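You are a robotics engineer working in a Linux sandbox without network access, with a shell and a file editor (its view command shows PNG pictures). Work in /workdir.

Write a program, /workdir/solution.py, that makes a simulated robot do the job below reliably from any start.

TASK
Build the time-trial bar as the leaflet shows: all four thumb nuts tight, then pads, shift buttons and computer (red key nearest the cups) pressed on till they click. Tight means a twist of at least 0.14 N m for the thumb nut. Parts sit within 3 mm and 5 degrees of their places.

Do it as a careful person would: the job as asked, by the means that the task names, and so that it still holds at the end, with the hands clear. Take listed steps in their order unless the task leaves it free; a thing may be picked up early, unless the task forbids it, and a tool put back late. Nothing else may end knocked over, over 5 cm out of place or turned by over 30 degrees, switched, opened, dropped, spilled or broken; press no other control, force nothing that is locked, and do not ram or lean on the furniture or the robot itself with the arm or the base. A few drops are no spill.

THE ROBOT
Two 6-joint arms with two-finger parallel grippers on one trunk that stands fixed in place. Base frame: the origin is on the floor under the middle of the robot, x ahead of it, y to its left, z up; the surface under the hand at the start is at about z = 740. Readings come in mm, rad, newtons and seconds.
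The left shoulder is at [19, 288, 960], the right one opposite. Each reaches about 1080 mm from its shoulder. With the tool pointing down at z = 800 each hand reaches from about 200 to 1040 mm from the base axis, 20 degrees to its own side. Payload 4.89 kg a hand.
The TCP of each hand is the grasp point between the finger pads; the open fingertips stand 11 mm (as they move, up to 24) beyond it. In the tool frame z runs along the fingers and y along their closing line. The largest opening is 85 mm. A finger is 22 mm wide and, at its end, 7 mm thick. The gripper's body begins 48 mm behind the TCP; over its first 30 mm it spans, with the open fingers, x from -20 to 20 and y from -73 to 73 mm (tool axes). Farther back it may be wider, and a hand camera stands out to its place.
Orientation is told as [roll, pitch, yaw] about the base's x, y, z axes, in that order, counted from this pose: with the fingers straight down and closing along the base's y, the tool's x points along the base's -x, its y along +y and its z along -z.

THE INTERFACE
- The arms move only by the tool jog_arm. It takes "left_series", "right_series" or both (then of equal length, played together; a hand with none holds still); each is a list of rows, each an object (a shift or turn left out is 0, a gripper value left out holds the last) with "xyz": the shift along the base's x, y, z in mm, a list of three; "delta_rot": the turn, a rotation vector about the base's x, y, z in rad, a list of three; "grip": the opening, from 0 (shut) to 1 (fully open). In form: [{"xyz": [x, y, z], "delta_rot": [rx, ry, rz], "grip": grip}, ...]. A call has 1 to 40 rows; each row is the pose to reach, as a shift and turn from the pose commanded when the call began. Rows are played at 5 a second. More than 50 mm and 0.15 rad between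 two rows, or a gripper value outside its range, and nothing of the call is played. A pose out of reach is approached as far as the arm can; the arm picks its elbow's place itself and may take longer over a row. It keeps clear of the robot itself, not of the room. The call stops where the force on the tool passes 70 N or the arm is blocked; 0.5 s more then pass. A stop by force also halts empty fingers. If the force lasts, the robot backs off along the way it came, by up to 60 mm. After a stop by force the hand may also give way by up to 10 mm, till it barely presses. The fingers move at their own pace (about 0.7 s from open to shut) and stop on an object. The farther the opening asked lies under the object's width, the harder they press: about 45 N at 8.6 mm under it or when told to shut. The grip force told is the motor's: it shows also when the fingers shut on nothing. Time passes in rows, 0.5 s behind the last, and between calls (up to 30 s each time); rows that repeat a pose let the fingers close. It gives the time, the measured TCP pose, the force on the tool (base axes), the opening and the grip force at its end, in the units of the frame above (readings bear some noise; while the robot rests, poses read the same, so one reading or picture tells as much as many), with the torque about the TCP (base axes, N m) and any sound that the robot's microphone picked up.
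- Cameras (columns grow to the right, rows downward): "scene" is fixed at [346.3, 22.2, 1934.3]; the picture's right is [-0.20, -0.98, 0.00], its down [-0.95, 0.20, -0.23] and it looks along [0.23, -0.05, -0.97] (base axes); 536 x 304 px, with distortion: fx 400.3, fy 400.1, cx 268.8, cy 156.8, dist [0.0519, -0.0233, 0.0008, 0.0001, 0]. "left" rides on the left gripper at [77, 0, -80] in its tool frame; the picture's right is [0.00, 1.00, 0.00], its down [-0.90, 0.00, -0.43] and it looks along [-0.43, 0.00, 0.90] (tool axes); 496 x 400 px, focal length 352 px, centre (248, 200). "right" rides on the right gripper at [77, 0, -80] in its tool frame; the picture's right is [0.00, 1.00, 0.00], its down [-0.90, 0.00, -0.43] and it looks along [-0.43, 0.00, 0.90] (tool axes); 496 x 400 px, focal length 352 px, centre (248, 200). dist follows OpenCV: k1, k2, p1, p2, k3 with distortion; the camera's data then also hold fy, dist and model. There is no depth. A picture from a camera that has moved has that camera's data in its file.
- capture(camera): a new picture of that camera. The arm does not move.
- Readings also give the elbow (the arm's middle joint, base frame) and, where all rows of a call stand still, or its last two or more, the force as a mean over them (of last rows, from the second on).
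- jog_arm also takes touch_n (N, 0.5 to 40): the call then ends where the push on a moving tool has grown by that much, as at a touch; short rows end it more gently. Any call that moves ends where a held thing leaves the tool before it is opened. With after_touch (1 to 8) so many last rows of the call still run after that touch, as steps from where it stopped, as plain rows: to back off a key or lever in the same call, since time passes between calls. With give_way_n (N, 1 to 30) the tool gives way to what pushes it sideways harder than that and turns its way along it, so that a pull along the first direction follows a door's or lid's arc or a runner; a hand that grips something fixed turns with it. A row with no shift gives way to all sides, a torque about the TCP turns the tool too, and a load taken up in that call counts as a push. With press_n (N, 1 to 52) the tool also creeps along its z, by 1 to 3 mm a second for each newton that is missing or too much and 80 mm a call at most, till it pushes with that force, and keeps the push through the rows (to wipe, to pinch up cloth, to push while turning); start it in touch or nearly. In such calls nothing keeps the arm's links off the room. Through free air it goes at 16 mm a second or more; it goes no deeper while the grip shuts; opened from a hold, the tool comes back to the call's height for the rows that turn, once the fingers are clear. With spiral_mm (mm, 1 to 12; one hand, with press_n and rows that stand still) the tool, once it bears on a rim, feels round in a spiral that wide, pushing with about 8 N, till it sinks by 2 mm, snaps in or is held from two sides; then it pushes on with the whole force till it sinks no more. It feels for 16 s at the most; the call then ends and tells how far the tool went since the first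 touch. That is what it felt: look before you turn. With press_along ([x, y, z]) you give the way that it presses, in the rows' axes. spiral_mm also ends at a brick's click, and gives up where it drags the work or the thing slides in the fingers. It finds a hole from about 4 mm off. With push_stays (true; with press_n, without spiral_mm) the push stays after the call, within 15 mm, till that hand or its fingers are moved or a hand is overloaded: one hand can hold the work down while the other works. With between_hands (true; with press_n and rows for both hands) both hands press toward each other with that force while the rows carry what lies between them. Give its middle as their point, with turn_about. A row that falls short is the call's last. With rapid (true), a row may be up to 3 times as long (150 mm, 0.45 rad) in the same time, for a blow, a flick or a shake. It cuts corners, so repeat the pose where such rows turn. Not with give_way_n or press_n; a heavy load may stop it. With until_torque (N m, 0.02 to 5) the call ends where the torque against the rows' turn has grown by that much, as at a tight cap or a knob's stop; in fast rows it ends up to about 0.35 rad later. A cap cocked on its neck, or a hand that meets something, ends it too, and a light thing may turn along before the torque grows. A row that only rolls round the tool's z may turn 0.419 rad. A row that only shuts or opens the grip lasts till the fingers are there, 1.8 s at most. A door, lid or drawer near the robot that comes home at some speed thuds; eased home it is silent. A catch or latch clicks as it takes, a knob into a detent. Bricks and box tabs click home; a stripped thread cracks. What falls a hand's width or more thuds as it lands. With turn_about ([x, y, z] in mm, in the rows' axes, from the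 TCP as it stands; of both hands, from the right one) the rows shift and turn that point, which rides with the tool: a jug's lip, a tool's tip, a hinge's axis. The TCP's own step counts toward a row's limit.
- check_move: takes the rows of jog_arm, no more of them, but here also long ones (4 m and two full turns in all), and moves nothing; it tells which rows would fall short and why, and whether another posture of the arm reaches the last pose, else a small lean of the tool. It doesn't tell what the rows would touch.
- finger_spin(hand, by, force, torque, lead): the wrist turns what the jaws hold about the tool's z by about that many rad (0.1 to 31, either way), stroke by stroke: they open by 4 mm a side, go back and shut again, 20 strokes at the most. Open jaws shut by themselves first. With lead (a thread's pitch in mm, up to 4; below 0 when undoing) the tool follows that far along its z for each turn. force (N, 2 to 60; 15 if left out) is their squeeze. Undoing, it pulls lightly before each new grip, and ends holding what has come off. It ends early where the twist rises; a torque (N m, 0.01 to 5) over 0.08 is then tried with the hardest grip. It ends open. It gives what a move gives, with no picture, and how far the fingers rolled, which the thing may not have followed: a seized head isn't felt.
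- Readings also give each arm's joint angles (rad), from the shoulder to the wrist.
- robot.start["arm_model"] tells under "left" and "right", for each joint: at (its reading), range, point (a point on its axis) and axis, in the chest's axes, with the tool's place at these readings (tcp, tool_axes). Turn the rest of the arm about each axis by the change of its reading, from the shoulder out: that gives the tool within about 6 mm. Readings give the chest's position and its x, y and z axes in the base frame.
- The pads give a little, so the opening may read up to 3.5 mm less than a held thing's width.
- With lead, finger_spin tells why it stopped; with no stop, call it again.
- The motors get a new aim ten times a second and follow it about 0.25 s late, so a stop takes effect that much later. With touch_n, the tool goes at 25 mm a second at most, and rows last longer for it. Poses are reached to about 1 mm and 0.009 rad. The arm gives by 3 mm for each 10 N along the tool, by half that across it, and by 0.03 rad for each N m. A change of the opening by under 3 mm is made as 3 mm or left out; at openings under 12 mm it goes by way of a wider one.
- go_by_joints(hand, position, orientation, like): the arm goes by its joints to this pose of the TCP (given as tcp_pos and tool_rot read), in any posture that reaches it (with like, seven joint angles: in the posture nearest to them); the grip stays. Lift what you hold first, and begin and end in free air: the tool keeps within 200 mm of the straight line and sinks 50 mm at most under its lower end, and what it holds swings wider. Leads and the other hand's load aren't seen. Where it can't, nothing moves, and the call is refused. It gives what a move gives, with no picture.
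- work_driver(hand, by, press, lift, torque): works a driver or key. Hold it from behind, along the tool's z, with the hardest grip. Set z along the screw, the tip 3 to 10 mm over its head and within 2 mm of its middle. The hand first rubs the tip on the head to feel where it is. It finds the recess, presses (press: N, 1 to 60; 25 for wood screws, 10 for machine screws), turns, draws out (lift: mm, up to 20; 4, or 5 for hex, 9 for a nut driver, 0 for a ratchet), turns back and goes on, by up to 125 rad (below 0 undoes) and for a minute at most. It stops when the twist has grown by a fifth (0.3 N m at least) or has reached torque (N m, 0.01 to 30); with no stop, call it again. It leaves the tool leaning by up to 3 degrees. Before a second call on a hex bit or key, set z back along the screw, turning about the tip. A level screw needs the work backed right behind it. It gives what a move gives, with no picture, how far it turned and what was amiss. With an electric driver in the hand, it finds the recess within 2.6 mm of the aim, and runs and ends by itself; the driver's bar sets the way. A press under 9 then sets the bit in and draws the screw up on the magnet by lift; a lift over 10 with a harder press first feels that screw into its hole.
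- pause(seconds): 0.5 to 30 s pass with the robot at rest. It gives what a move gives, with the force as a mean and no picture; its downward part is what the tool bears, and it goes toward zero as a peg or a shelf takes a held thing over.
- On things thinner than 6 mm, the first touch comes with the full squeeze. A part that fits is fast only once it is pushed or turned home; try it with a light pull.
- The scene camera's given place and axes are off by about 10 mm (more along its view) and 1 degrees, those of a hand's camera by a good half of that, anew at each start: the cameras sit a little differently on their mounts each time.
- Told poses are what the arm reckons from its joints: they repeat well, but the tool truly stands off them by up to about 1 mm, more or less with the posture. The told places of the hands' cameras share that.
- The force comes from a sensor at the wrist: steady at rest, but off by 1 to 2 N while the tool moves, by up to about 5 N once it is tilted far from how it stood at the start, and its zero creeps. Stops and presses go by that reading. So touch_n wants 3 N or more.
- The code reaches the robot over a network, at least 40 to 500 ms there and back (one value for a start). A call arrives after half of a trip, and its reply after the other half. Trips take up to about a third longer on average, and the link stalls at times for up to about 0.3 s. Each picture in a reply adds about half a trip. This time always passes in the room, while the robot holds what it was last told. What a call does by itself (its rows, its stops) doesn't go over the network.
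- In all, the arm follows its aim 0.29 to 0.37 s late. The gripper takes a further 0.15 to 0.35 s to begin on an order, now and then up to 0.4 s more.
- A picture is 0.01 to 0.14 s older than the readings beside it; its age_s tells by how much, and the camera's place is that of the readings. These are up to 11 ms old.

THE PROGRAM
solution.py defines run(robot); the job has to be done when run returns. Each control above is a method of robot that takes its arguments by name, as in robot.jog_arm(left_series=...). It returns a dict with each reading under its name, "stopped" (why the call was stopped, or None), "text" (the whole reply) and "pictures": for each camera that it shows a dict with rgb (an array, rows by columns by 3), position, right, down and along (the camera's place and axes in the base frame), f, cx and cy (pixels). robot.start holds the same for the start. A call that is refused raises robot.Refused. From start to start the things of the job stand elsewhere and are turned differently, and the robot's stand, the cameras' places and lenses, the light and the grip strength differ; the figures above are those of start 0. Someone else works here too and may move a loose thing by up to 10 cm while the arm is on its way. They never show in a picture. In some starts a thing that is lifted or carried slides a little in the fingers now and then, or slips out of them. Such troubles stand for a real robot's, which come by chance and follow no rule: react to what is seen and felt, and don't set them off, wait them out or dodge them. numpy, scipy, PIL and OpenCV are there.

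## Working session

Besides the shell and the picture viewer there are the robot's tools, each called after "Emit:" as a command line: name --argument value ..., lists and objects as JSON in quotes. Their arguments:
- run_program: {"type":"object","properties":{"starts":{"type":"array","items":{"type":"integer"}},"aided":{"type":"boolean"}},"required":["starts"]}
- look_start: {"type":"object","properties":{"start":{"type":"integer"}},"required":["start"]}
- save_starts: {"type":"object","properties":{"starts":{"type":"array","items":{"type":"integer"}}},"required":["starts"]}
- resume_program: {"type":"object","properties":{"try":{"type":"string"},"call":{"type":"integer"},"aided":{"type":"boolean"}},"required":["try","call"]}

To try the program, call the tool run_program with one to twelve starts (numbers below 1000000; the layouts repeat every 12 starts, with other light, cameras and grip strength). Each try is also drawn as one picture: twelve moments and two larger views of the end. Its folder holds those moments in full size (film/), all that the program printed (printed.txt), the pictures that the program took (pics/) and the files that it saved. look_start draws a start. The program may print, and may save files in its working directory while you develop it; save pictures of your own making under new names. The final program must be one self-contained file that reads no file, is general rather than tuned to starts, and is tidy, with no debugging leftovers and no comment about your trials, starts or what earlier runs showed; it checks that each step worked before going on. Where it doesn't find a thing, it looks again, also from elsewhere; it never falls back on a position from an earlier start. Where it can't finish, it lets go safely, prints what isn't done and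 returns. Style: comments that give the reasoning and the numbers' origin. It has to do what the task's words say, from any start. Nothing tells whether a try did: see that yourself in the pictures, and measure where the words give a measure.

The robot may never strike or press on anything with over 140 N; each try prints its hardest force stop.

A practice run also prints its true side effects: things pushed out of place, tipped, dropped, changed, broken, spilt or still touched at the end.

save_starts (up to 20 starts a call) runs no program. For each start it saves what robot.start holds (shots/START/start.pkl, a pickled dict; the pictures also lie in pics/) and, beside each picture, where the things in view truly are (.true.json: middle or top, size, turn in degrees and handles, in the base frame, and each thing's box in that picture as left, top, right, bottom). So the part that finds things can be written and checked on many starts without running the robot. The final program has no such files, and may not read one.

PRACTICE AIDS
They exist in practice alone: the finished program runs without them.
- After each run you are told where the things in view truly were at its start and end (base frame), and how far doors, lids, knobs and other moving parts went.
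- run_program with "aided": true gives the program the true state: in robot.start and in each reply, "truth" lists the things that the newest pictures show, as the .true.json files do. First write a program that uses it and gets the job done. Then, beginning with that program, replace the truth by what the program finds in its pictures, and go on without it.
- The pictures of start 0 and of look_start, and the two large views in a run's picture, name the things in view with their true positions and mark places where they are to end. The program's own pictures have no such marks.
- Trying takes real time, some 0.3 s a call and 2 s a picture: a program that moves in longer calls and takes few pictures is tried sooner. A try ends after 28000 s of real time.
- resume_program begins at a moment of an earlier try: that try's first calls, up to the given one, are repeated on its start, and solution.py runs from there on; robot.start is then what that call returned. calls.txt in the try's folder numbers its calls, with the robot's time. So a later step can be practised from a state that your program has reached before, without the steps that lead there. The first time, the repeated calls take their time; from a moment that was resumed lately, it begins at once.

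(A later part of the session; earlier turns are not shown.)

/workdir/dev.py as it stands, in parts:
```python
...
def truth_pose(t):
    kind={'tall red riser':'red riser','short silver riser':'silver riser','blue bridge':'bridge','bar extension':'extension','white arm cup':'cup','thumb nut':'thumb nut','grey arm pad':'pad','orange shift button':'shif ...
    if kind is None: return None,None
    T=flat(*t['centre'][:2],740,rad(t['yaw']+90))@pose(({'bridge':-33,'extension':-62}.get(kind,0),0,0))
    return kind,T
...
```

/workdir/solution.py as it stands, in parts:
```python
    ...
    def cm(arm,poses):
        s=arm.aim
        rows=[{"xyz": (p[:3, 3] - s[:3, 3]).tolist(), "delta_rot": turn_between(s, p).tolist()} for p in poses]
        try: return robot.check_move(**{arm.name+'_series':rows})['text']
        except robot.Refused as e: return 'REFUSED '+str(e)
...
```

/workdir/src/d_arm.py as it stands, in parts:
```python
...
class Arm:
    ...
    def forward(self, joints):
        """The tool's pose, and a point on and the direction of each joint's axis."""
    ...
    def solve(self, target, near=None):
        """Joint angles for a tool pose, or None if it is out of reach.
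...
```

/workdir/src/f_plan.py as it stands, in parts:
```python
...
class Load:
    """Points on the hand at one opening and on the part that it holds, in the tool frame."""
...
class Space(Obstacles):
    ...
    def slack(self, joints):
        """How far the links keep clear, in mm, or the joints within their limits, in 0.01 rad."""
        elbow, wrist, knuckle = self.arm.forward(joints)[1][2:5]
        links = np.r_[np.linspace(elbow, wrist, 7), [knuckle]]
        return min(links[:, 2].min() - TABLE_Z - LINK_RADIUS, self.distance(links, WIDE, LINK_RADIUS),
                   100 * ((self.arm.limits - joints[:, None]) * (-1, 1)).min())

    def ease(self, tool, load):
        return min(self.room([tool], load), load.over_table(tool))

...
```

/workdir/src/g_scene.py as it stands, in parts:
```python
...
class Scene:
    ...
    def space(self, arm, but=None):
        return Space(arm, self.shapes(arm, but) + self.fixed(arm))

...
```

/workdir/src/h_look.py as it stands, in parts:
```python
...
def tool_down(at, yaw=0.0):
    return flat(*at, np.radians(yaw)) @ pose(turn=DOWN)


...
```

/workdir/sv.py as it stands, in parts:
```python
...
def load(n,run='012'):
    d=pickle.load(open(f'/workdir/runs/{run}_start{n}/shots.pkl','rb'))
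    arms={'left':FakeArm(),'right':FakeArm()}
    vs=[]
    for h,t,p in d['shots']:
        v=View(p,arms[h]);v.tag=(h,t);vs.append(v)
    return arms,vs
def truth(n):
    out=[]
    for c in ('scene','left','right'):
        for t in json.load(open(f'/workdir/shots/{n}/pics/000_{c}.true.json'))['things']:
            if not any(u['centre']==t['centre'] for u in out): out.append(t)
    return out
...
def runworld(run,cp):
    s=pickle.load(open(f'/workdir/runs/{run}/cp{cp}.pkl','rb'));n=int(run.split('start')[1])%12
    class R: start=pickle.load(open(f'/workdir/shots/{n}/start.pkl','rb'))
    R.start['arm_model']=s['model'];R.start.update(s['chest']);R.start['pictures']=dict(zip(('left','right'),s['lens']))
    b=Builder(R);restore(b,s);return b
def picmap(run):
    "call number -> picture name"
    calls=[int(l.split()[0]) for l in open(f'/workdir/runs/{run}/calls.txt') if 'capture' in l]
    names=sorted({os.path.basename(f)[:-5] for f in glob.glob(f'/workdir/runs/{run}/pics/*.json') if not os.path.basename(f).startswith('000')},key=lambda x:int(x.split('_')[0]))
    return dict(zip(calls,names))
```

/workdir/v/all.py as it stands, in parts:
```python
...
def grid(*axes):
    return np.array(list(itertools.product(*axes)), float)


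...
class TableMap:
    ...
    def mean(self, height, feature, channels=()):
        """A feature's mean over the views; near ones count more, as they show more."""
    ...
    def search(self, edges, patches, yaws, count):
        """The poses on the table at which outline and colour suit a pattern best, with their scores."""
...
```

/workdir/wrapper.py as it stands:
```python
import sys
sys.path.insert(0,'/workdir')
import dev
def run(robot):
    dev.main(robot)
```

```bash
cd /workdir; cp wrapper.py solution.py; cat > t50.py <<'EOF'
from sv import *
import re,collections
D=pickle.load(open('runs/027_start29/cm.pkl','rb'))
b=runworld('025_start29',67);A={a.name:a for a in b.arms}
C=collections.Counter();S=[]
for name,q0,qo,To,poses,txt in D:
    m=re.search(r'\(row (\d+): ([^;]*); short by ([\d.]+) mm and ([\d.]+) rad',txt)
    key=m.group(2) if m else txt[:60];C[name,key]+=1
    arm=A[name];q=q0;Q=[]
    for p in poses:
        q=arm.solve(p,q) if q is not None else None;Q.append(q)
    S.append((name,qo,To,poses,Q,int(m.group(1))-1 if m else None,key,float(m.group(3)) if m else 0))
if __name__=='__main__':
    for k,v in C.items(): print(k,v)
    for name,qo,To,poses,Q,k,key,short in S:
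        if k is not None and 'other' not in key: 
            P=A[name].forward(Q[k])[1] if Q[k] is not None else None
            print(name[0],key[-14:],short,poses[k][:3,3].round(),poses[k][:3,2].round(1),Q[k],None if P is None else (P[3].round(),P[4].round()))
EOF
python t50.py | cut -c1-190 | head -90
```

```text
('right', 'every row is in reach') 192
('right', 'joint 6 at its end (1 is at the shoulder)') 23
('right', 'the arm would meet the other arm') 18
('right', "the arm would meet the robot's body") 16
('right', "the arm can't take that pose from this posture") 1
('left', 'every row is in reach') 289
('left', 'the arm would meet the other arm') 17
('left', "the arm would meet the robot's body") 24
('left', 'joint 6 at its end (1 is at the shoulder)') 20
r  the shoulder) 6.0 [ 741.  226. 1143.] [ 0.7  0.1 -0.7] [0.71 0.85 0.73 2.33 1.94 3.11] (array([ 594.,   48., 1239.]), array([ 512.,  144., 1239.]))
r e robot's body 5.0 [ 236. -535.  832.] [-0.   0.1 -1. ] [-1.24 -0.54  2.78  2.14  1.59 -1.89] (array([  96., -503., 1082.]), array([ 216., -462., 1082.]))
r e robot's body 15.0 [152. 332. 786.] [-0.5 -0.  -0.9] [1.13 0.92 1.17 1.83 1.12 2.27] (array([ 344.,  197., 1022.]), array([ 230.,  251., 1022.]))
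r  the shoulder) 8.0 [ 700. -494.  785.] [ 0.  0. -1.] [-0.32  0.63  1.72  2.35  1.57 -3.12] (array([ 564., -582., 1027.]), array([ 605., -462., 1027.]))
r e robot's body 18.0 [ 440. -508.  957.] [ 0.6 -0.5 -0.6] [-0.53 -0.12  2.8   3.57  1.65  1.17] (array([ 169., -475., 1031.]), array([ 233., -366., 1031.]))
r  the shoulder) 6.0 [ 583. -616.  881.] [-0.2  0.1 -1. ] [-0.61  0.4   1.75  1.94  1.54 -3.11] (array([ 467., -698., 1138.]), array([ 540., -594., 1138.]))
r e robot's body 8.0 [ 170. -223.  841.] [ 0.  0. -1.] [ 0.43 -0.58  2.79  2.2   1.57 -1.9 ] (array([ 132., -379., 1083.]), array([  79., -264., 1083.]))
r  the shoulder) 7.0 [308.  -1. 940.] [ 0.  0. -1.] [0.76 0.08 2.04 2.11 1.57 3.12] (array([ 323., -162., 1182.]), array([ 236.,  -69., 1182.]))
r  the shoulder) 5.0 [ 272.  -97. 1019.] [ 0.  0. -1.] [ 0.63 -0.27  2.12  1.85  1.57  3.1 ] (array([ 267., -259., 1261.]), array([ 192., -157., 1261.]))
r e robot's body 8.0 [ 258. -425.  895.] [ 0.  0. -1.] [-0.76 -0.91  2.7   1.78  1.57 -2.39] (array([  98., -447., 1137.]), array([ 186., -355., 1137.]))
r  the shoulder) 4.0 [462. 134. 920.] [-0.4 -0.  -0.9] [0.67 0.7  1.15 1.48 1.35 3.09] (array([ 567.,  -13., 1177.]), array([ 488.,   86., 1177.]))
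r  the shoulder) 16.0 [149.  88. 934.] [ 0.3 -0.1 -0.9] [1.3  0.22 1.91 2.09 1.93 3.15] (array([ 165.,   -9., 1165.]), array([  43.,   25., 1165.]))
r e robot's body 4.0 [ 242. -509.  953.] [ 0.  0. -1.] [-1.18 -0.92  2.55  1.63  1.57  0.46] (array([  87., -466., 1195.]), array([ 204., -417., 1195.]))
r  the shoulder) 9.0 [ 440. -631. 1003.] [ 0.7  0.3 -0.6] [-1.34 -0.29  2.39  1.94  0.68 -3.15] (array([ 116., -630., 1169.]), array([ 240., -601., 1169.]))
r  the shoulder) 6.0 [ 428. -568.  840.] [ 0.2  0.2 -1. ] [-0.89  0.03  2.44  2.42  1.32 -3.1 ] (array([ 227., -615., 1079.]), array([ 326., -535., 1079.]))
r e robot's body 27.0 [137. 421. 874.] [-0.6  0.4 -0.7] [ 1.11  0.88  1.23  2.25  0.78 -1.36] (array([ 349.,  178., 1030.]), array([ 235.,  235., 1030.]))
r e robot's body 20.0 [ 231. -517.  989.] [ 0.  0. -1.] [-1.26 -0.96  2.46  1.5   1.57  0.06] (array([  80., -460., 1231.]), array([ 201., -421., 1231.]))
r  the shoulder) 20.0 [200. 231. 800.] [-0.3  0.2 -0.9] [1.02 0.62 1.78 2.47 1.21 3.16] (array([ 320.,   20., 1018.]), array([ 212.,   86., 1018.]))
r  the shoulder) 3.0 [ 340. -483.  991.] [-0.1 -0.2 -1. ] [-0.52 -0.47  2.32  1.81  1.78 -3.09] (array([ 222., -504., 1231.]), array([ 285., -393., 1231.]))
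r  the shoulder) 17.0 [ 775. -626.  804.] [ 0.   0.6 -0.8] [-0.62  0.9   1.17  1.73  1.07 -3.17] (array([ 614., -809., 1038.]), array([ 688., -706., 1038.]))
r  the shoulder) 8.0 [511. -65. 856.] [ 0.  0. -1.] [0.43 0.39 1.89 2.28 1.57 3.14] (array([ 473., -222., 1098.]), array([ 420., -107., 1098.]))
r  the shoulder) 11.0 [ 433. -627.  921.] [-0.  -0.1 -1. ] [-0.79 -0.04  2.22  2.2   1.63 -3.12] (array([ 279., -631., 1160.]), array([ 369., -541., 1160.]))
r  the shoulder) 17.0 [ 308. -647. 1199.] [-0.1 -0.  -1. ] [-1.07 -0.39  1.73  1.33  1.68 -3.17] (array([ 173., -611., 1441.]), array([ 284., -550., 1441.]))
r  the shoulder) 15.0 [ 467.  126. 1111.] [ 0.5 -0.2 -0.8] [0.92 0.38 1.34 1.91 2.12 3.2 ] (array([ 384.,   17., 1296.]), array([ 283.,   94., 1296.]))
r e robot's body 11.0 [ 361. -468.  856.] [ 0.3  0.1 -0.9] [-0.93 -0.47  2.79  2.42  1.24 -2.25] (array([ 123., -492., 1073.]), array([ 224., -415., 1073.]))
r m this posture 14.0 [ 224. -179. 1165.] [ 0.5  0.5 -0.7] None None
r e robot's body 12.0 [ 211. -153.  788.] [ 0.  0. -1.] [ 0.6   0.02  2.68  2.7   1.57 -1.11] (array([ 201., -314., 1030.]), array([ 129., -210., 1030.]))
r  the shoulder) 15.0 [ 253. -602. 1180.] [ 0.2  0.1 -1. ] [-1.48 -0.67  1.91  1.2   1.4  -3.17] (array([  76., -526., 1422.]), array([ 203., -515., 1422.]))
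r  the shoulder) 9.0 [532. 319. 927.] [ 0.6  0.2 -0.8] [0.97 0.87 1.18 2.63 2.   3.13] (array([ 437.,  136., 1056.]), array([ 332.,  209., 1056.]))
r e robot's body 9.0 [193.  68. 799.] [ 0.  0. -1.] [1.04 0.37 2.13 2.5  1.57 1.61] (array([ 251.,  -83., 1041.]), array([ 142.,  -19., 1041.]))
r e robot's body 14.0 [ 262. -486.  885.] [ 0.  0. -1.] [-0.99 -0.8   2.71  1.91  1.57 -0.28] (array([ 101., -471., 1127.]), array([ 208., -402., 1127.]))
r  the shoulder) 6.0 [ 554. -526. 1088.] [ 0.  0. -1.] [-0.48 -0.    1.71  1.71  1.57 -3.12] (array([ 407., -593., 1330.]), array([ 465., -480., 1330.]))
r e robot's body 4.0 [ 215. -349.  864.] [-0.2 -0.1 -1. ] [-0.16 -0.7   2.72  1.87  1.73 -1.53] (array([ 139., -425., 1115.]), array([ 159., -300., 1115.]))
r  the shoulder) 5.0 [231. -69. 823.] [ 0.3  0.3 -0.9] [0.76 0.18 2.72 3.36 1.56 3.1 ] (array([ 178., -298.,  997.]), array([  91., -206.,  997.]))
r e robot's body 17.0 [209. 263. 784.] [-0.  -0.1 -1. ] [ 1.18  0.78  1.41  2.07  1.62 -0.32] (array([ 289.,  153., 1036.]), array([ 172.,  202., 1036.]))
r e robot's body 6.0 [ 297. -270.  814.] [-0.   0.5 -0.9] [-0.46 -0.28  2.79  2.22  1.12 -0.01] (array([ 165., -465., 1051.]), array([ 222., -351., 1051.]))
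r  the shoulder) 16.0 [249.  72. 897.] [ 0.4 -0.7 -0.7] [1.21 0.58 1.53 1.45 2.17 3.17] (array([ 255.,  116., 1116.]), array([ 136.,  161., 1116.]))
r e robot's body 17.0 [ 329. -283.  876.] [ 0.5 -0.2 -0.8] [ 0.35 -0.14  2.84  3.18  1.99 -0.68] (array([ 159., -376., 1026.]), array([ 116., -257., 1026.]))
r  the shoulder) 7.0 [ 199. -109.  837.] [ 0.  0. -1.] [ 0.75 -0.08  2.54  2.46  1.57  3.11] (array([ 211., -270., 1079.]), array([ 125., -177., 1079.]))
r  the shoulder) 4.0 [503. 279. 900.] [ 0.  0. -1.] [0.84 0.9  0.88 1.78 1.57 3.09] (array([ 531.,  120., 1142.]), array([ 436.,  205., 1142.]))
l e robot's body 16.0 [297. 314. 857.] [ 0.2  0.1 -1. ] [-0.08 -0.56  2.82  2.48  1.61  1.41] (array([ 138.,  419., 1071.]), array([ 148.,  293., 1071.]))
l  the shoulder) 12.0 [ 166.  -33. 1201.] [ 0.2  0.3 -0.9] [1.21 0.06 1.34 1.19 1.87 3.13] (array([ 201.,   31., 1448.]), array([  83.,  -15., 1448.]))
l e robot's body 9.0 [287. 445. 929.] [ 0.1 -0.1 -1. ] [-0.96 -0.94  2.62  1.7   1.42 -3.02] (array([  93.,  454., 1167.]), array([ 196.,  381., 1167.]))
l e robot's body 4.0 [129. 244. 815.] [-0.4 -0.  -0.9] [ 0.19 -0.38  2.75  1.91  1.46 -1.31] (array([ 174.,  391., 1075.]), array([ 149.,  266., 1075.]))
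l  the shoulder) 4.0 [ 559.  -68. 1118.] [ 0.  0. -1.] [0.58 0.47 1.04 1.52 1.57 3.1 ] (array([ 545.,   93., 1360.]), array([ 475.,  -13., 1360.]))
l e robot's body 13.0 [181. 221. 794.] [-0.6 -0.2 -0.8] [ 0.09  0.01  2.62  2.    1.35 -2.45] (array([ 255.,  395., 1044.]), array([ 243.,  268., 1044.]))
l  the shoulder) 12.0 [ 364. -342. 1039.] [-0.6 -0.4 -0.7] [0.8  0.8  0.85 1.44 0.75 3.15] (array([ 539.,  -86., 1221.]), array([ 448., -174., 1221.]))
l e robot's body 5.0 [ 238. -112.  806.] [ 0.4 -0.5 -0.8] [1.09 0.61 2.32 3.62 1.75 2.69] (array([206., 129., 926.]), array([ 93.,  70., 926.]))
l e robot's body 14.0 [ 337.  409. 1039.] [ 0.3 -0.1 -0.9] [-0.78 -0.95  2.42  1.68  1.29 -1.13] (array([  96.,  445., 1246.]), array([ 185.,  355., 1246.]))
l e robot's body 8.0 [256. 390. 888.] [ 0.  0. -1.] [-0.59 -0.91  2.71  1.81  1.57  1.11] (array([ 103.,  440., 1130.]), array([ 173.,  334., 1130.]))
l  the shoulder) 7.0 [ 323.  -33. 1171.] [ 0.  0. -1.] [0.79 0.04 1.46 1.5  1.57 3.12] (array([ 342.,  127., 1413.]), array([ 252.,   38., 1413.]))
l  the shoulder) 11.0 [ 235.  603. 1050.] [-0.3  0.7 -0.6] [-0.6  -0.63  2.51  2.05  2.45 -3.19] (array([ 165.,  483., 1185.]), array([ 237.,  378., 1185.]))
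l  the shoulder) 14.0 [ 374. -177. 1168.] [ 0.  0. -1.] [0.89 0.42 0.99 1.41 1.57 3.15] (array([ 409.,  -20., 1410.]), array([ 311., -100., 1410.]))
l e robot's body 6.0 [458. 430. 886.] [ 0.6  0.2 -0.8] [-0.43  0.04  2.79  3.52  1.47  0.23] (array([ 187.,  471., 1011.]), array([ 240.,  356., 1011.]))
l  the shoulder) 6.0 [ 180.  594. 1103.] [ 0.1  0.  -1. ] [-1.79 -0.91  2.17  1.28  1.49 -3.12] (array([  59.,  458., 1341.]), array([ 183.,  485., 1341.]))
l e robot's body 14.0 [195. 350. 973.] [ 0.1  0.1 -1. ] [-0.27 -1.18  2.54  1.45  1.7  -2.07] (array([  53.,  411., 1203.]), array([  86.,  288., 1203.]))
l  the shoulder) 8.0 [285.  41. 918.] [-0.2  0.1 -1. ] [0.7  0.1  2.03 1.89 1.52 3.12] (array([ 342.,  173., 1177.]), array([ 261.,   76., 1177.]))
l  the shoulder) 15.0 [646. 663. 933.] [ 0.  -0.1 -1. ] [-0.64  0.42  1.6   1.98  1.47 -3.15] (array([ 484.,  730., 1178.]), array([ 561.,  628., 1178.]))
l e robot's body 10.0 [ 302.  405. 1019.] [ 0.4 -0.6 -0.7] [-1.41 -0.85  2.39  0.91  1.11  0.76] (array([  79.,  492., 1253.]), array([ 204.,  471., 1253.]))
l e robot's body 12.0 [240. 117. 795.] [ 0.6  0.2 -0.8] [1.07 0.34 2.55 2.95 2.21 2.69] (array([170., 206., 982.]), array([ 59., 145., 982.]))
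l e robot's body 9.0 [456. 319. 864.] [ 0.6 -0.2 -0.8] [-0.31  0.15  2.81  3.56  1.22 -0.96] (array([191., 455., 995.]), array([230., 334., 995.]))
l e robot's body 8.0 [197. 267. 902.] [ 0.  0. -1.] [ 0.13 -0.88  2.67  1.8   1.57 -1.21] (array([ 114.,  406., 1144.]), array([  98.,  280., 1144.]))
l e robot's body 5.0 [218. 245. 852.] [ 0.  -0.1 -1. ] [ 0.14 -0.65  2.78  2.15  1.5   0.22] (array([ 134.,  402., 1091.]), array([ 116.,  277., 1091.]))
l e robot's body 16.0 [270. 318. 820.] [ 0.  0. -1.] [-0.16 -0.44  2.81  2.38  1.57  2.24] (array([ 152.,  428., 1062.]), array([ 172.,  302., 1062.]))
l e robot's body 11.0 [202.  -9. 819.] [ 0.4 -0.1 -0.9] [ 1.14  0.32  2.44  3.1   1.92 -0.15] (array([ 171.,  165., 1000.]), array([  55.,  111., 1000.]))
l  the shoulder) 6.0 [ 329. -228.  905.] [ 0.4  0.  -0.9] [1.12 0.57 1.56 2.3  1.95 3.1 ] (array([ 301.,  -88., 1109.]), array([ 187., -144., 1109.]))
l  the shoulder) 16.0 [635. 539. 932.] [-0.  -0.1 -1. ] [-0.46  0.32  1.73  2.    1.51 -3.17] (array([ 495.,  627., 1179.]), array([ 551.,  513., 1179.]))
l  the shoulder) 4.0 [ 422.  493. 1009.] [ 0.2 -0.3 -0.9] [-0.85 -0.36  2.22  1.73  1.2  -3.1 ] (array([ 215.,  584., 1245.]), array([ 310.,  500., 1245.]))
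l  the shoulder) 6.0 [ 486. -153.  850.] [ 0.3 -0.5 -0.8] [0.67 0.63 1.92 3.19 1.35 3.11] (array([423., 125., 979.]), array([345.,  26., 979.]))
l  the shoulder) 8.0 [ 485.  563. 1014.] [ 0.2 -0.7 -0.7] [-0.96  0.1   1.86  1.29  0.99 -3.12] (array([ 298.,  749., 1234.]), array([ 402.,  677., 1234.]))
l e robot's body 8.0 [261. 315. 832.] [-0. -0. -1.] [-0.17 -0.53  2.79  2.23  1.56 -2.85] (array([ 147.,  428., 1077.]), array([ 168.,  303., 1077.]))
l e robot's body 14.0 [279. 245. 887.] [-0.  -0.8 -0.7] [-0.65 -0.54  2.7   1.52  0.96 -2.25] (array([ 150.,  480., 1106.]), array([ 227.,  379., 1106.]))
l e robot's body 11.0 [218. 332. 907.] [-0.4 -0.2 -0.9] [-0.37 -0.52  2.52  1.48  1.55 -2.35] (array([ 199.,  466., 1167.]), array([ 245.,  348., 1167.]))
l  the shoulder) 5.0 [924. -16. 897.] [ 0.6  0.3 -0.7] [0.47 1.23 0.56 2.31 2.19 3.12] (array([ 754.,   56., 1018.]), array([ 696.,  -57., 1018.]))
l e robot's body 19.0 [263. 583. 799.] [ 0.  0. -1.] [-1.22 -0.18  2.79  2.61  1.57  1.07] (array([ 109.,  533., 1041.]), array([ 228.,  490., 1041.]))
l  the shoulder) 20.0 [ 325. -322.  925.] [-0.2 -0.3 -0.9] [0.94 0.67 1.32 2.14 1.2  3.17] (array([ 421.,  -88., 1132.]), array([ 318., -162., 1132.]))
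l e robot's body 5.0 [266. 252. 779.] [-0. -0. -1.] [ 0.16 -0.04  2.8   2.76  1.57  0.88] (array([ 187.,  393., 1021.]), array([ 167.,  268., 1021.]))
l  the shoulder) 3.0 [ 462.   72. 1130.] [ 0.1  0.5 -0.9] [0.66 0.22 1.38 1.37 2.03 3.1 ] (array([ 436.,  116., 1363.]), array([ 358.,   16., 1363.]))
l  the shoulder) 8.0 [ 564. -165.  813.] [ 0.2 -0.  -1. ] [0.72 0.79 1.39 2.36 1.67 3.12] (array([ 526.,    6., 1032.]), array([ 442.,  -90., 1032.]))
l e robot's body 11.0 [227. 614. 808.] [ 0.  0. -1.] [-1.41 -0.26  2.79  2.53  1.57  0.57] (array([  86.,  535., 1050.]), array([ 211.,  515., 1050.]))
l  the shoulder) 6.0 [661. -70. 842.] [-0.  -0.8 -0.6] [0.24 0.82 1.61 2.73 0.63 3.14] (array([607., 276., 950.]), array([577., 153., 950.]))
```

```bash
cd /workdir; tail -22 runs/025_start30/log.txt | cut -c1-250; cat runs/025_start30/printed.txt | tail -14 | cut -c1-330; sed -n 890,900p runs/025_start30/calls.txt; grep room runs/025_start30/log.txt | head -1; ls runs/025_start30/cp* | tail -3
```

```text
[1363 3999s]   found pad 0.19 [ 706.81 -720.1   739.51] [ 0.03 -0.04  0.84]
[1366 4008s]   confirm pad 0.40 [ 708.65 -724.43  738.16] [ 0.14  0.08 -0.98]
[1368 4014s]   confirm pad 0.35 [ 709.72 -723.82  736.47] [-0.04 -0.15 -0.3 ]
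[1381 4052s]   TROUBLE no pad is to be found [784.29  24.82 934.91] [-179.96    0.08    0.03] 84.80 [-0.3  0.8  0.6]
[1396 4083s]   detour 4
[1419 4139s]   detour 5
[1426 4164s]   found pad 0.22 [ 707.39 -725.01  737.16] [  0.12   0.03 179.36]
[1429 4174s]   confirm pad 0.42 [ 709.41 -725.23  737.25] [  0.18   0.07 179.59]
[1431 4180s]   confirm pad 0.27 [ 708.75 -725.64  735.85] [  0.13  -0.06 178.13]
[1444 4217s]   TROUBLE no pad is to be found [784.23  24.92 935.36] [-179.72    0.19    0.2 ] 84.80 [-0.4  0.6  0.9]
[1459 4248s]   detour 4
[1482 4304s]   detour 5
[1489 4330s]   found pad 0.21 [ 707.28 -723.52  738.33] [-0.05 -0.01 -0.06]
[1492 4339s]   confirm pad 0.41 [ 709.4  -725.3   737.18] [-0.03 -0.05 -0.49]
[1494 4345s]   confirm pad 0.33 [ 709.66 -725.26  736.78] [-0.12 -0.04 -0.77]
[1507 4382s]   TROUBLE no pad is to be found [785.22  25.24 935.07] [-179.77    0.13    0.29] 84.80 [-0.2  1.   0.8]
[1522 4413s]   detour 6
[1545 4467s]   detour 5
[1553 4497s]   found pad 0.19 [ 706.79 -721.01  739.03] [ 0.07 -0.05  0.79]
[1556 4506s]   confirm pad 0.43 [ 708.71 -724.49  738.31] [0.15 0.07 0.23]
[1558 4512s]   confirm pad 0.37 [ 710.24 -723.62  736.59] [-0.09 -0.06 -0.16]
[1571 4549s]   TROUBLE no pad is to be found [784.29  25.   935.1 ] [-179.82    0.22    0.19] 84.80 [-0.1  0.7  0.9]
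Leaving out a view: the left arm was stopped: stopped in row 4 (left hand): the arm was blocked (forearm on something outside); the commanded pose is now the measured one.
Trying again: no pad is to be found.
Trying again: no pad is to be found.
Trying again: no pad is to be found.
Trying again: no pad is to be found.
Trying again: no pad is to be found.
Trying again: no pad is to be found.
Trying again: no pad is to be found.
Trying again: no pad is to be found.
Trying again: no pad is to be found.
Trying again: no pad is to be found.
Trying again: no pad is to be found.
Given up: the pad could not be mounted.
Not mounted: pad, shift button, shift button, computer.
890 2763.9 s jog_arm
891 2764.2 s capture
892 2767.4 s jog_arm
893 2767.7 s capture
894 2776.2 s jog_arm
895 2778.2 s jog_arm
896 2780.8 s jog_arm
897 2783.9 s jog_arm
898 2793.6 s jog_arm
899 2797.8 s jog_arm
900 2802.5 s jog_arm
[63 145s] room [-360.  -867.5] [435.  597.5] 3
runs/025_start30/cp624.pkl
runs/025_start30/cp63.pkl
runs/025_start30/cp80.pkl
```

```bash
cd /workdir; grep -n -E "^\[(8[6-9][0-9]|90[0-9]) " runs/025_start30/log.txt | cut -c1-200; grep -n "Leaving" runs/025_start30/printed.txt | cut -c1-200; ls runs/025_start30/cp*; cat > t51.py <<'EOF'
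from sv import *
pm=picmap('025_start30')
for c in sorted(pm):
    if 880<c<912:
        d=json.load(open(f'runs/025_start30/pics/{pm[c]}.json'));print(c,pm[c],np.round(d['position']),np.round(d['along'],2),np.round(d['right'],2))
EOF
python t51.py
```

```text
328:[860 2683s]   found pad 0.22 [ 707.39 -724.6   737.94] [  0.11  -0.01 179.7 ]
329:[863 2692s]   confirm pad 0.41 [ 709.21 -725.43  737.51] [  0.12   0.03 179.21]
330:[865 2699s]   confirm pad 0.33 [ 709.43 -726.08  737.33] [  0.09   0.09 179.15]
331:[878 2736s]   TROUBLE no pad is to be found [784.74  25.64 935.06] [-179.89   -0.1    -0.07] 84.80 [-0.3  0.5  0.5]
332:[893 2767s]   detour 4
333:[894 2776s]   detour 4
334:[895 2778s]   detour 4
335:[896 2781s]   detour 4
336:[897 2784s]   detour 4
8:Leaving out a view: the left arm was stopped: stopped in row 30 (left hand): the arm was blocked (forearm on something outside); the commanded pose is now the measured one.
9:Leaving out a view: the left arm was stopped: stopped in row 4 (left hand): the arm was blocked (forearm on something outside); the commanded pose is now the measured one.
10:Leaving out a view: the left arm was stopped: stopped in row 5 (left hand): the arm was blocked (forearm on something outside); the commanded pose is now the measured one.
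11:Leaving out a view: the left arm was stopped: stopped in row 4 (left hand): the arm was blocked (forearm on something outside); the commanded pose is now the measured one.
runs/025_start30/cp109.pkl
runs/025_start30/cp128.pkl
runs/025_start30/cp156.pkl
runs/025_start30/cp175.pkl
runs/025_start30/cp210.pkl
runs/025_start30/cp249.pkl
runs/025_start30/cp273.pkl
runs/025_start30/cp312.pkl
runs/025_start30/cp358.pkl
runs/025_start30/cp384.pkl
runs/025_start30/cp423.pkl
runs/025_start30/cp462.pkl
runs/025_start30/cp624.pkl
runs/025_start30/cp63.pkl
runs/025_start30/cp80.pkl
881 948_left [ 303.  200. 1160.] [ 0.43  0.   -0.9 ] [-0.  1.  0.]
883 950_left [ 431.  183. 1160.] [-0.01  0.43 -0.9 ] [-1.   -0.    0.01]
885 952_left [ 760.  182. 1160.] [-0.    0.44 -0.9 ] [-1.  0.  0.]
887 954_left [ 563.  150. 1160.] [ 0.43  0.   -0.9 ] [0. 1. 0.]
889 956_left [ 760.  337. 1160.] [-0.   -0.43 -0.9 ] [ 1.    0.01 -0.01]
891 958_left [ 812.  146. 1161.] [-0.41 -0.15 -0.9 ] [ 0.34 -0.94 -0.  ]
893 960_left [ 481.  347. 1160.] [-0.01 -0.43 -0.9 ] [ 1. -0. -0.]
901 968_right [ 760. -337. 1161.] [-0.    0.43 -0.9 ] [-1.  0.  0.]
903 970_right [ 812. -147. 1160.] [-0.41  0.14 -0.9 ] [-0.34 -0.94  0.  ]
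905 973_right [ 481. -346. 1160.] [-0.    0.43 -0.9 ] [-1.   -0.01 -0.  ]
907 975_right [ 663. -560. 1160.] [ 0.43  0.   -0.9 ] [0. 1. 0.]
909 977_right [ 600. -483. 1160.] [ 0.   -0.43 -0.9 ] [ 1.    0.01 -0.  ]
911 979_right [ 342. -560. 1160.] [ 0.43  0.   -0.9 ] [-0.  1. -0.]
```

```bash
cd /workdir; ls runs/025_start30/film | head -20; python -c "
from sv import *
a=cv2.imread('runs/025_start30/pics/000_scene.png');a=cv2.resize(a,None,fx=2.5,fy=2.5,interpolation=cv2.INTER_CUBIC);cv2.imwrite('v/a.png',a)
b=runworld('025_start30',462);sc=b.scene;print(sc.low,sc.high);L=b.arms[0]
print(sc.parked[L][0].solids[0].corners.mean(0))
for x,y in grid((300,420),(450,380,280)):
  T0=tool_down((x,y,1200));sp=sc.space(L);q=L.solve(T0);print(x,y,sp.ease(T0,Load(85)),sp.slack(q),L.forward(q)[1][1:5].round().tolist())
"
```

```text
00_0s.png
01_87s.png
02_166s.png
03_344s.png
04_670s.png
05_1113s.png
06_1452s.png
07_2047s.png
08_2810s.png
09_3639s.png
10_4038s.png
11_4559s.png
[ 340. -950.] [1135.  515.]
[ 300.04  361.11 1194.99]
300.0 450.0 -11.11111111111111 3.567647930903828 [[150.0, 315.0, 960.0], [-134.0, 243.0, 1295.0], [141.0, 481.0, 1442.0], [224.0, 385.0, 1442.0]]
300.0 380.0 16.0 3.9521381748294337 [[116.0, 294.0, 960.0], [-175.0, 308.0, 1296.0], [157.0, 455.0, 1442.0], [209.0, 339.0, 1442.0]]
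300.0 280.0 16.0 13.171262408098528 [[57.0, 282.0, 960.0], [-169.0, 418.0, 1318.0], [203.0, 409.0, 1442.0], [200.0, 282.0, 1442.0]]
420.0 450.0 -11.11111111111111 -73.88611247166216 [[122.0, 296.0, 960.0], [-69.0, 348.0, 1359.0], [274.0, 519.0, 1442.0], [331.0, 405.0, 1442.0]]
420.0 380.0 16.0 -30.892663619271218 [[97.0, 287.0, 960.0], [-79.0, 374.0, 1359.0], [290.0, 476.0, 1442.0], [324.0, 353.0, 1442.0]]
420.0 280.0 16.0 15.0 [[58.0, 282.0, 960.0], [-63.0, 415.0, 1367.0], [322.0, 409.0, 1442.0], [320.0, 282.0, 1442.0]]
```

View /workdir/v/a.png

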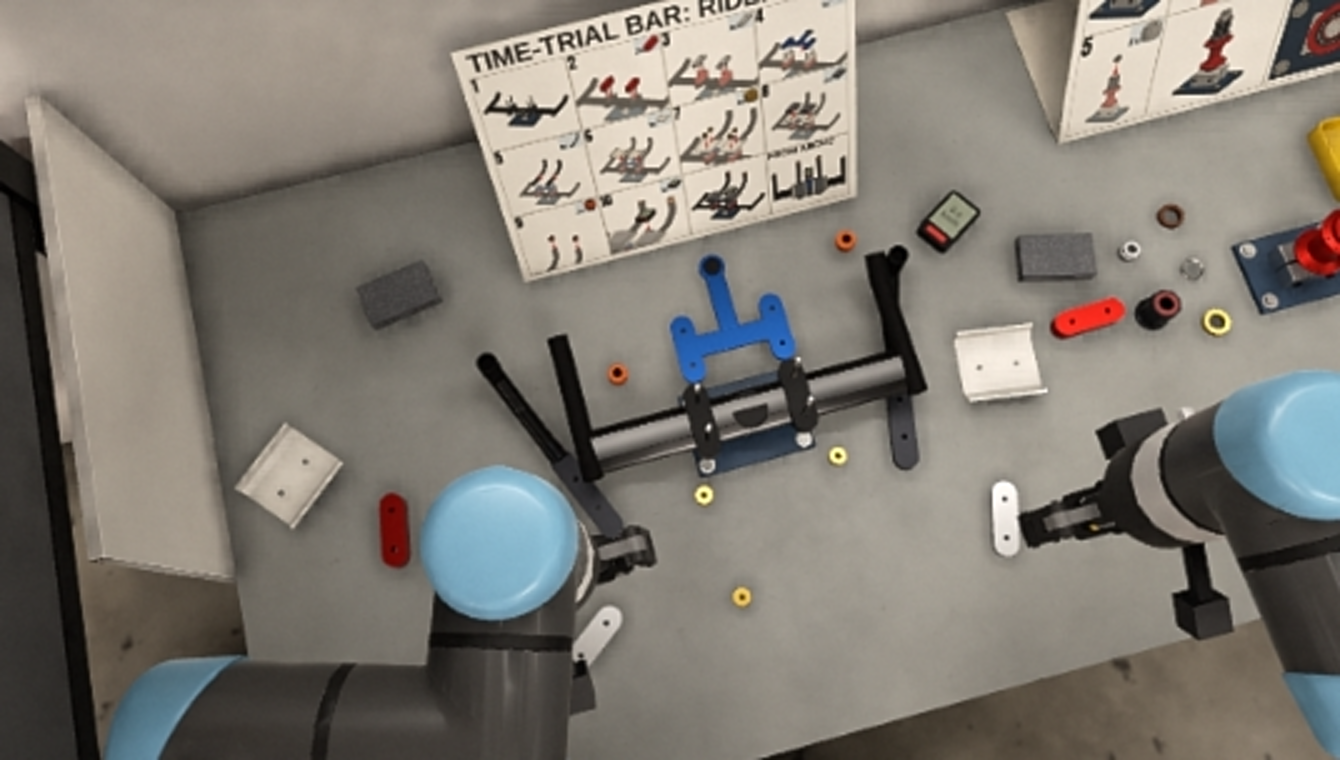

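```bash
cd /workdir; grep -H -B3 "DROPPED" runs/0[12]*/log.txt | grep -E "DROPPED|gripped|take" | cut -c6-170; echo; grep -c -H "SLID" runs/02[0-5]*/log.txt | grep -v ":0"; sed -n 252,267p runs/025_start30/log.txt | cut -c1-200
```

```text
020_start30/log.txt-[93 247s]   take red riser left hold[0.0, 0.0, 10.0] tilt 11.98 room 7.62 1
020_start30/log.txt-[97 260s]   gripped 28.10 46.4 [-0.1  0.2  0.8] [ 0.47 -0.25 -0.56] [0.02 0.01 0.08]
020_start30/log.txt:[99 264s]   DROPPED red riser [-32.01 423.31  62.76] [ 179.96   12.12 -135.01]
020_start30/log.txt-[191 509s]   take extension left hold[38.0, 0.0, 6.0] tilt 0.10 room 7.62 1
020_start30/log.txt-[194 518s]   gripped 28.10 47.0 [0.2 0.3 0.5] [-0.32  0.38 -0.3 ] [-0.01  0.08 -0.07]
020_start30/log.txt:[196 522s]   DROPPED extension [  4.58 275.2   62.34] [179.95  -0.18 179.97]
020_start30/log.txt-[268 729s]   take cup right hold[0.0, -39.0, 15.0] tilt 14.52 room 6.23 1
020_start30/log.txt-[271 739s]   gripped 2.90 41.8 [ 0.1 -0.2  0.3] [ 0.25 -0.2   0.03] [-0.1   0.14  0.1 ]
020_start30/log.txt:[273 742s]   DROPPED cup [  31.91 -310.53   70.81] [165.54  -0.17 -98.12]
020_start31/log.txt-[96 241s]   take red riser right hold[0.0, 0.0, 10.0] tilt 0.03 room 7.62 1
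020_start31/log.txt-[99 252s]   gripped 27.90 48.0 [0.3 0.5 0. ] [-0.35  0.29 -0.1 ] [0.1  0.15 0.14]
020_start31/log.txt:[101 255s]   DROPPED red riser [-150.45 -260.52   63.5 ] [-179.93   -0.19 -141.3 ]
020_start31/log.txt-[107 268s]   take red riser right hold[0.0, 0.0, 10.0] tilt 0.03 room 7.62 1
020_start31/log.txt-[110 278s]   gripped 27.90 47.3 [0.7 0.2 0.3] [ 0.02 -0.06 -0.48] [ 0.01 -0.02  0.17]
020_start31/log.txt:[112 282s]   DROPPED red riser [-149.63 -275.2    63.74] [ 179.96   -0.15 -162.9 ]
020_start31/log.txt-[218 564s]   take extension left hold[38.0, 0.0, 6.0] tilt 0.16 room 7.62 1
020_start31/log.txt-[222 578s]   gripped 27.90 48.4 [-0.4  0.1  0.8] [ 0.02  0.03 -0.44] [ 0.27 -0.03 -0.13]
020_start31/log.txt:[224 582s]   DROPPED extension [ 97.22 276.83  54.72] [-179.6     0.08  179.66]
020_start32/log.txt-[146 325s]   take bridge left hold[45.0, 0.0, 4.0] tilt 0.28 room 7.59 1
020_start32/log.txt-[149 334s]   gripped 24.10 50.1 [0.  0.1 0.6] [ 0.25 -0.08  0.35] [ 0.04 -0.27  0.35]
020_start32/log.txt:[151 337s]   DROPPED bridge [143.94  63.52  60.19] [ 179.92    0.04 -176.92]
024_start24/log.txt-[84 196s]   take red riser right hold[0.0, 0.0, 10.0] tilt 0.06 room 7.62 1
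024_start24/log.txt-[89 206s]   gripped 28.10 59.6 [-0.1 -0.4  0.9] [-0.73  0.17 -0.06] [ 0.08 -0.16  0.38]
024_start24/log.txt:[91 208s]   DROPPED red riser [ 139.07 -442.8    62.62] [-179.91    0.06  176.55]
024_start24/log.txt-[99 225s]   take red riser right hold[0.0, 0.0, 10.0] tilt 0.03 room 7.62 1
024_start24/log.txt-[104 235s]   gripped 28.10 59.2 [-0.2  0.2  0.4] [-0.49 -0.12 -0.26] [0.01 0.26 0.22]
024_start24/log.txt:[106 238s]   DROPPED red riser [ 144.59 -436.76   62.38] [180.    -0.35 152.94]
024_start24/log.txt-[114 254s]   take red riser right hold[0.0, 0.0, 10.0] tilt 0.06 room 7.62 1
024_start24/log.txt-[119 265s]   gripped 28.10 59.6 [-0.1 -0.1  0.7] [-0.09  0.25  0.03] [-0.04  0.18 -0.05]
024_start24/log.txt:[121 268s]   DROPPED red riser [ 137.86 -435.07   59.61] [-180.     -0.29  148.87]
024_start25/log.txt-[80 204s]   take red riser left hold[0.0, 0.0, 10.0] tilt 0.04 room 7.62 1
024_start25/log.txt-[85 215s]   gripped 27.90 54.9 [-0.9 -0.2 -0.8] [-0.27  0.06  0.27] [-0.09  0.14 -0.08]
024_start25/log.txt:[87 218s]   DROPPED red riser [217.08 238.34  62.66] [179.99  -0.18 113.14]
024_start45/log.txt-[235 493s]   take extension left hold[38.0, 0.0, 6.0] tilt 0.12 room 7.62 1
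024_start45/log.txt-[240 502s]   gripped 28.00 44.9 [-0.6 -0.4  0.9] [ 0.16 -0.04  0.16] [-0.07  0.06  0.04]
024_start45/log.txt:[243 507s]   DROPPED extension [-72.18 303.68 180.11] [-179.63   -0.02  -33.82]
024_start45/log.txt-[271 566s]   take extension right hold[38.0, 0.0, 6.0] tilt 0.09 room 7.62 1
024_start45/log.txt-[276 576s]   gripped 28.00 45.2 [-0.5 -0.3  2.3] [ 0.21 -0.12 -0.09] [0.04 0.17 0.01]
024_start45/log.txt:[279 580s]   DROPPED extension [ 114.47 -249.66  153.71] [179.69   0.11 174.95]
025_start30/log.txt-[466 1708s]   take pad right hold[0.0, 0.0, 15.0] tilt 0.07 room 7.53 1
025_start30/log.txt-[471 1719s]   gripped 54.00 46.3 [-0.2  0.   0.5] [0.76 0.13 0.42] [-0.1  -0.22 -0.05]
025_start30/log.txt:[474 1724s]   DROPPED pad [  90.02 -384.41  210.16] [-179.86   -0.05 -108.68]
025_start30/log.txt-[482 1740s]   take pad right hold[0.0, 0.0, 15.0] tilt 0.07 room 7.53 1
025_start30/log.txt-[487 1752s]   gripped 54.00 46.3 [ 0.4 -0.1  0.4] [-0.15 -0.23  0.53] [-0.02 -0.07  0.  ]
025_start30/log.txt:[490 1758s]   DROPPED pad [  41.42 -149.6   210.76] [-179.95    0.15 -147.75]

runs/020_start28/log.txt:1
runs/020_start31/log.txt:1
runs/024_start25/log.txt:1
runs/024_start30/log.txt:1
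runs/024_start46/log.txt:1
runs/025_start30/log.txt:3
[459 1696s]   let go [-0.59 -0.1   0.43] [ 0.29  0.26 12.4 ]
[462 1699s]   seated 1.00 [ 0.69  0.15 -1.44] [-0.17  0.71  0.01]
[462 1699s] STEP pad [  0.  55. 134.]
[462 1699s]   rss 360
[466 1708s]   inspect pad 0.94 [-1.01 -0.68  0.45] [ 0.01 -0.06 -0.27]
[466 1708s]   take pad right hold[0.0, 0.0, 15.0] tilt 0.07 room 7.53 1
[471 1719s]   gripped 54.00 46.3 [-0.2  0.   0.5] [0.76 0.13 0.42] [-0.1  -0.22 -0.05]
[473 1723s]   TROUBLE the right arm was stopped: stopped in row 6 (right hand): the held thing left the tool; the commanded pose is  [ 788.29 -468.94  949.72] [-179.89    0.11 -108.72] 0.00 [-0.7 -0.9
[474 1724s]   DROPPED pad [  90.02 -384.41  210.16] [-179.86   -0.05 -108.68]
[480 1735s]   found pad 0.45 [ 793.31 -494.72  739.33] [-0.04  0.06 73.27]
[482 1740s]   inspect pad 0.96 [ 0.1  -0.3  -0.25] [0.02 0.07 0.02]
[482 1740s]   take pad right hold[0.0, 0.0, 15.0] tilt 0.07 room 7.53 1
[487 1752s]   gripped 54.00 46.3 [ 0.4 -0.1  0.4] [-0.15 -0.23  0.53] [-0.02 -0.07  0.  ]
[489 1757s]   TROUBLE the right arm was stopped: stopped in row 13 (right hand): the held thing left the tool; the commanded pose is [ 739.89 -234.09  950.35] [-179.89    0.17 -147.8 ] 0.00 [-1. -1. -
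[490 1758s]   DROPPED pad [  41.42 -149.6   210.76] [-179.95    0.15 -147.75]
[516 1817s]   detour 5
```

```bash
cd /workdir; python -c "
import json
d=json.load(open('shots/6/pics/000_scene.true.json'));print(d.keys())
for t in d['things'][:30]: print({k:v for k,v in t.items() if k not in('box',)})
" | cut -c1-220; python -c "
from sv import *
for n in range(12):
    T=truth(n);P=[t['centre'] for t in T if truth_pose(t)[0]];P=np.array(P);print(n,P.min(0)[:2],P.max(0)[:2],len(P))
"
```

```text
dict_keys(['time_s', 'things'])
{'name': 'tall red riser', 'centre': [683.0, 335.0, 750.0], 'size': [28.0, 84.0, 20.0], 'yaw': 82.0, 'tilt': 0, 'foot_top_z': [740.0, 760.0]}
{'name': 'tall red riser', 'centre': [713.0, -506.0, 750.0], 'size': [28.0, 84.0, 20.0], 'yaw': -178.0, 'tilt': 0, 'foot_top_z': [740.0, 760.0]}
{'name': 'short silver riser', 'centre': [507.0, 147.0, 745.0], 'size': [28.0, 84.0, 10.0], 'yaw': 37.0, 'tilt': 0, 'foot_top_z': [740.0, 750.0]}
{'name': 'short silver riser', 'centre': [515.0, -335.0, 745.0], 'size': [28.0, 84.0, 10.0], 'yaw': -107.0, 'tilt': 0, 'foot_top_z': [740.0, 750.0]}
{'name': 'blue bridge', 'centre': [836.0, -98.0, 746.0], 'size': [138.0, 150.0, 12.0], 'yaw': -90.0, 'tilt': 0, 'foot_top_z': [740.0, 752.0]}
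{'name': 'bar extension', 'centre': [724.0, 140.0, 782.0], 'size': [28.0, 247.0, 92.0], 'yaw': -67.0, 'tilt': 0, 'foot_top_z': [736.0, 828.0]}
{'name': 'bar extension', 'centre': [718.0, -273.0, 782.0], 'size': [28.0, 247.0, 92.0], 'yaw': -102.0, 'tilt': 0, 'foot_top_z': [736.0, 828.0]}
{'name': 'white arm cup', 'centre': [775.0, 436.0, 750.0], 'size': [84.0, 90.0, 20.0], 'yaw': 41.0, 'tilt': 0, 'foot_top_z': [740.0, 759.0]}
{'name': 'white arm cup', 'centre': [688.0, -389.0, 750.0], 'size': [84.0, 90.0, 20.0], 'yaw': -8.0, 'tilt': 0, 'foot_top_z': [740.0, 759.0]}
{'name': 'thumb nut', 'centre': [629.0, -14.0, 746.0], 'size': [20.0, 20.0, 12.0], 'yaw': -74.0, 'tilt': 0, 'foot_top_z': [740.0, 752.0]}
{'name': 'thumb nut', 'centre': [508.0, -24.0, 746.0], 'size': [20.0, 20.0, 12.0], 'yaw': -51.0, 'tilt': 0, 'foot_top_z': [740.0, 752.0]}
{'name': 'grey arm pad', 'centre': [959.0, 274.0, 750.0], 'size': [54.0, 88.0, 21.0], 'yaw': 9.0, 'tilt': 0, 'foot_top_z': [740.0, 761.0]}
{'name': 'orange shift button', 'centre': [792.0, 45.0, 752.0], 'size': [23.0, 23.0, 24.0], 'yaw': -175.0, 'tilt': 0, 'foot_top_z': [740.0, 764.0]}
{'name': 'thumb nut', 'centre': [632.0, -175.0, 746.0], 'size': [20.0, 20.0, 12.0], 'yaw': -162.0, 'tilt': 0, 'foot_top_z': [740.0, 752.0]}
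{'name': 'thumb nut', 'centre': [485.0, -422.0, 746.0], 'size': [20.0, 20.0, 12.0], 'yaw': -43.0, 'tilt': 0, 'foot_top_z': [740.0, 752.0]}
{'name': 'grey arm pad', 'centre': [796.0, -498.0, 750.0], 'size': [54.0, 88.0, 21.0], 'yaw': 166.0, 'tilt': 0, 'foot_top_z': [740.0, 761.0]}
0 [ 434. -478.] [861. 485.] 16
1 [ 388. -598.] [868. 410.] 16
2 [ 340. -369.] [703. 488.] 16
3 [ 359. -563.] [886. 431.] 16
4 [ 476. -346.] [970. 421.] 16
5 [ 536. -418.] [1083.  447.] 16
6 [ 485. -506.] [959. 436.] 16
7 [ 453. -322.] [858. 558.] 16
8 [ 394. -475.] [856. 447.] 16
9 [ 444. -470.] [823. 362.] 16
10 [ 333. -505.] [792. 341.] 16
11 [ 444. -547.] [927. 477.] 16
```

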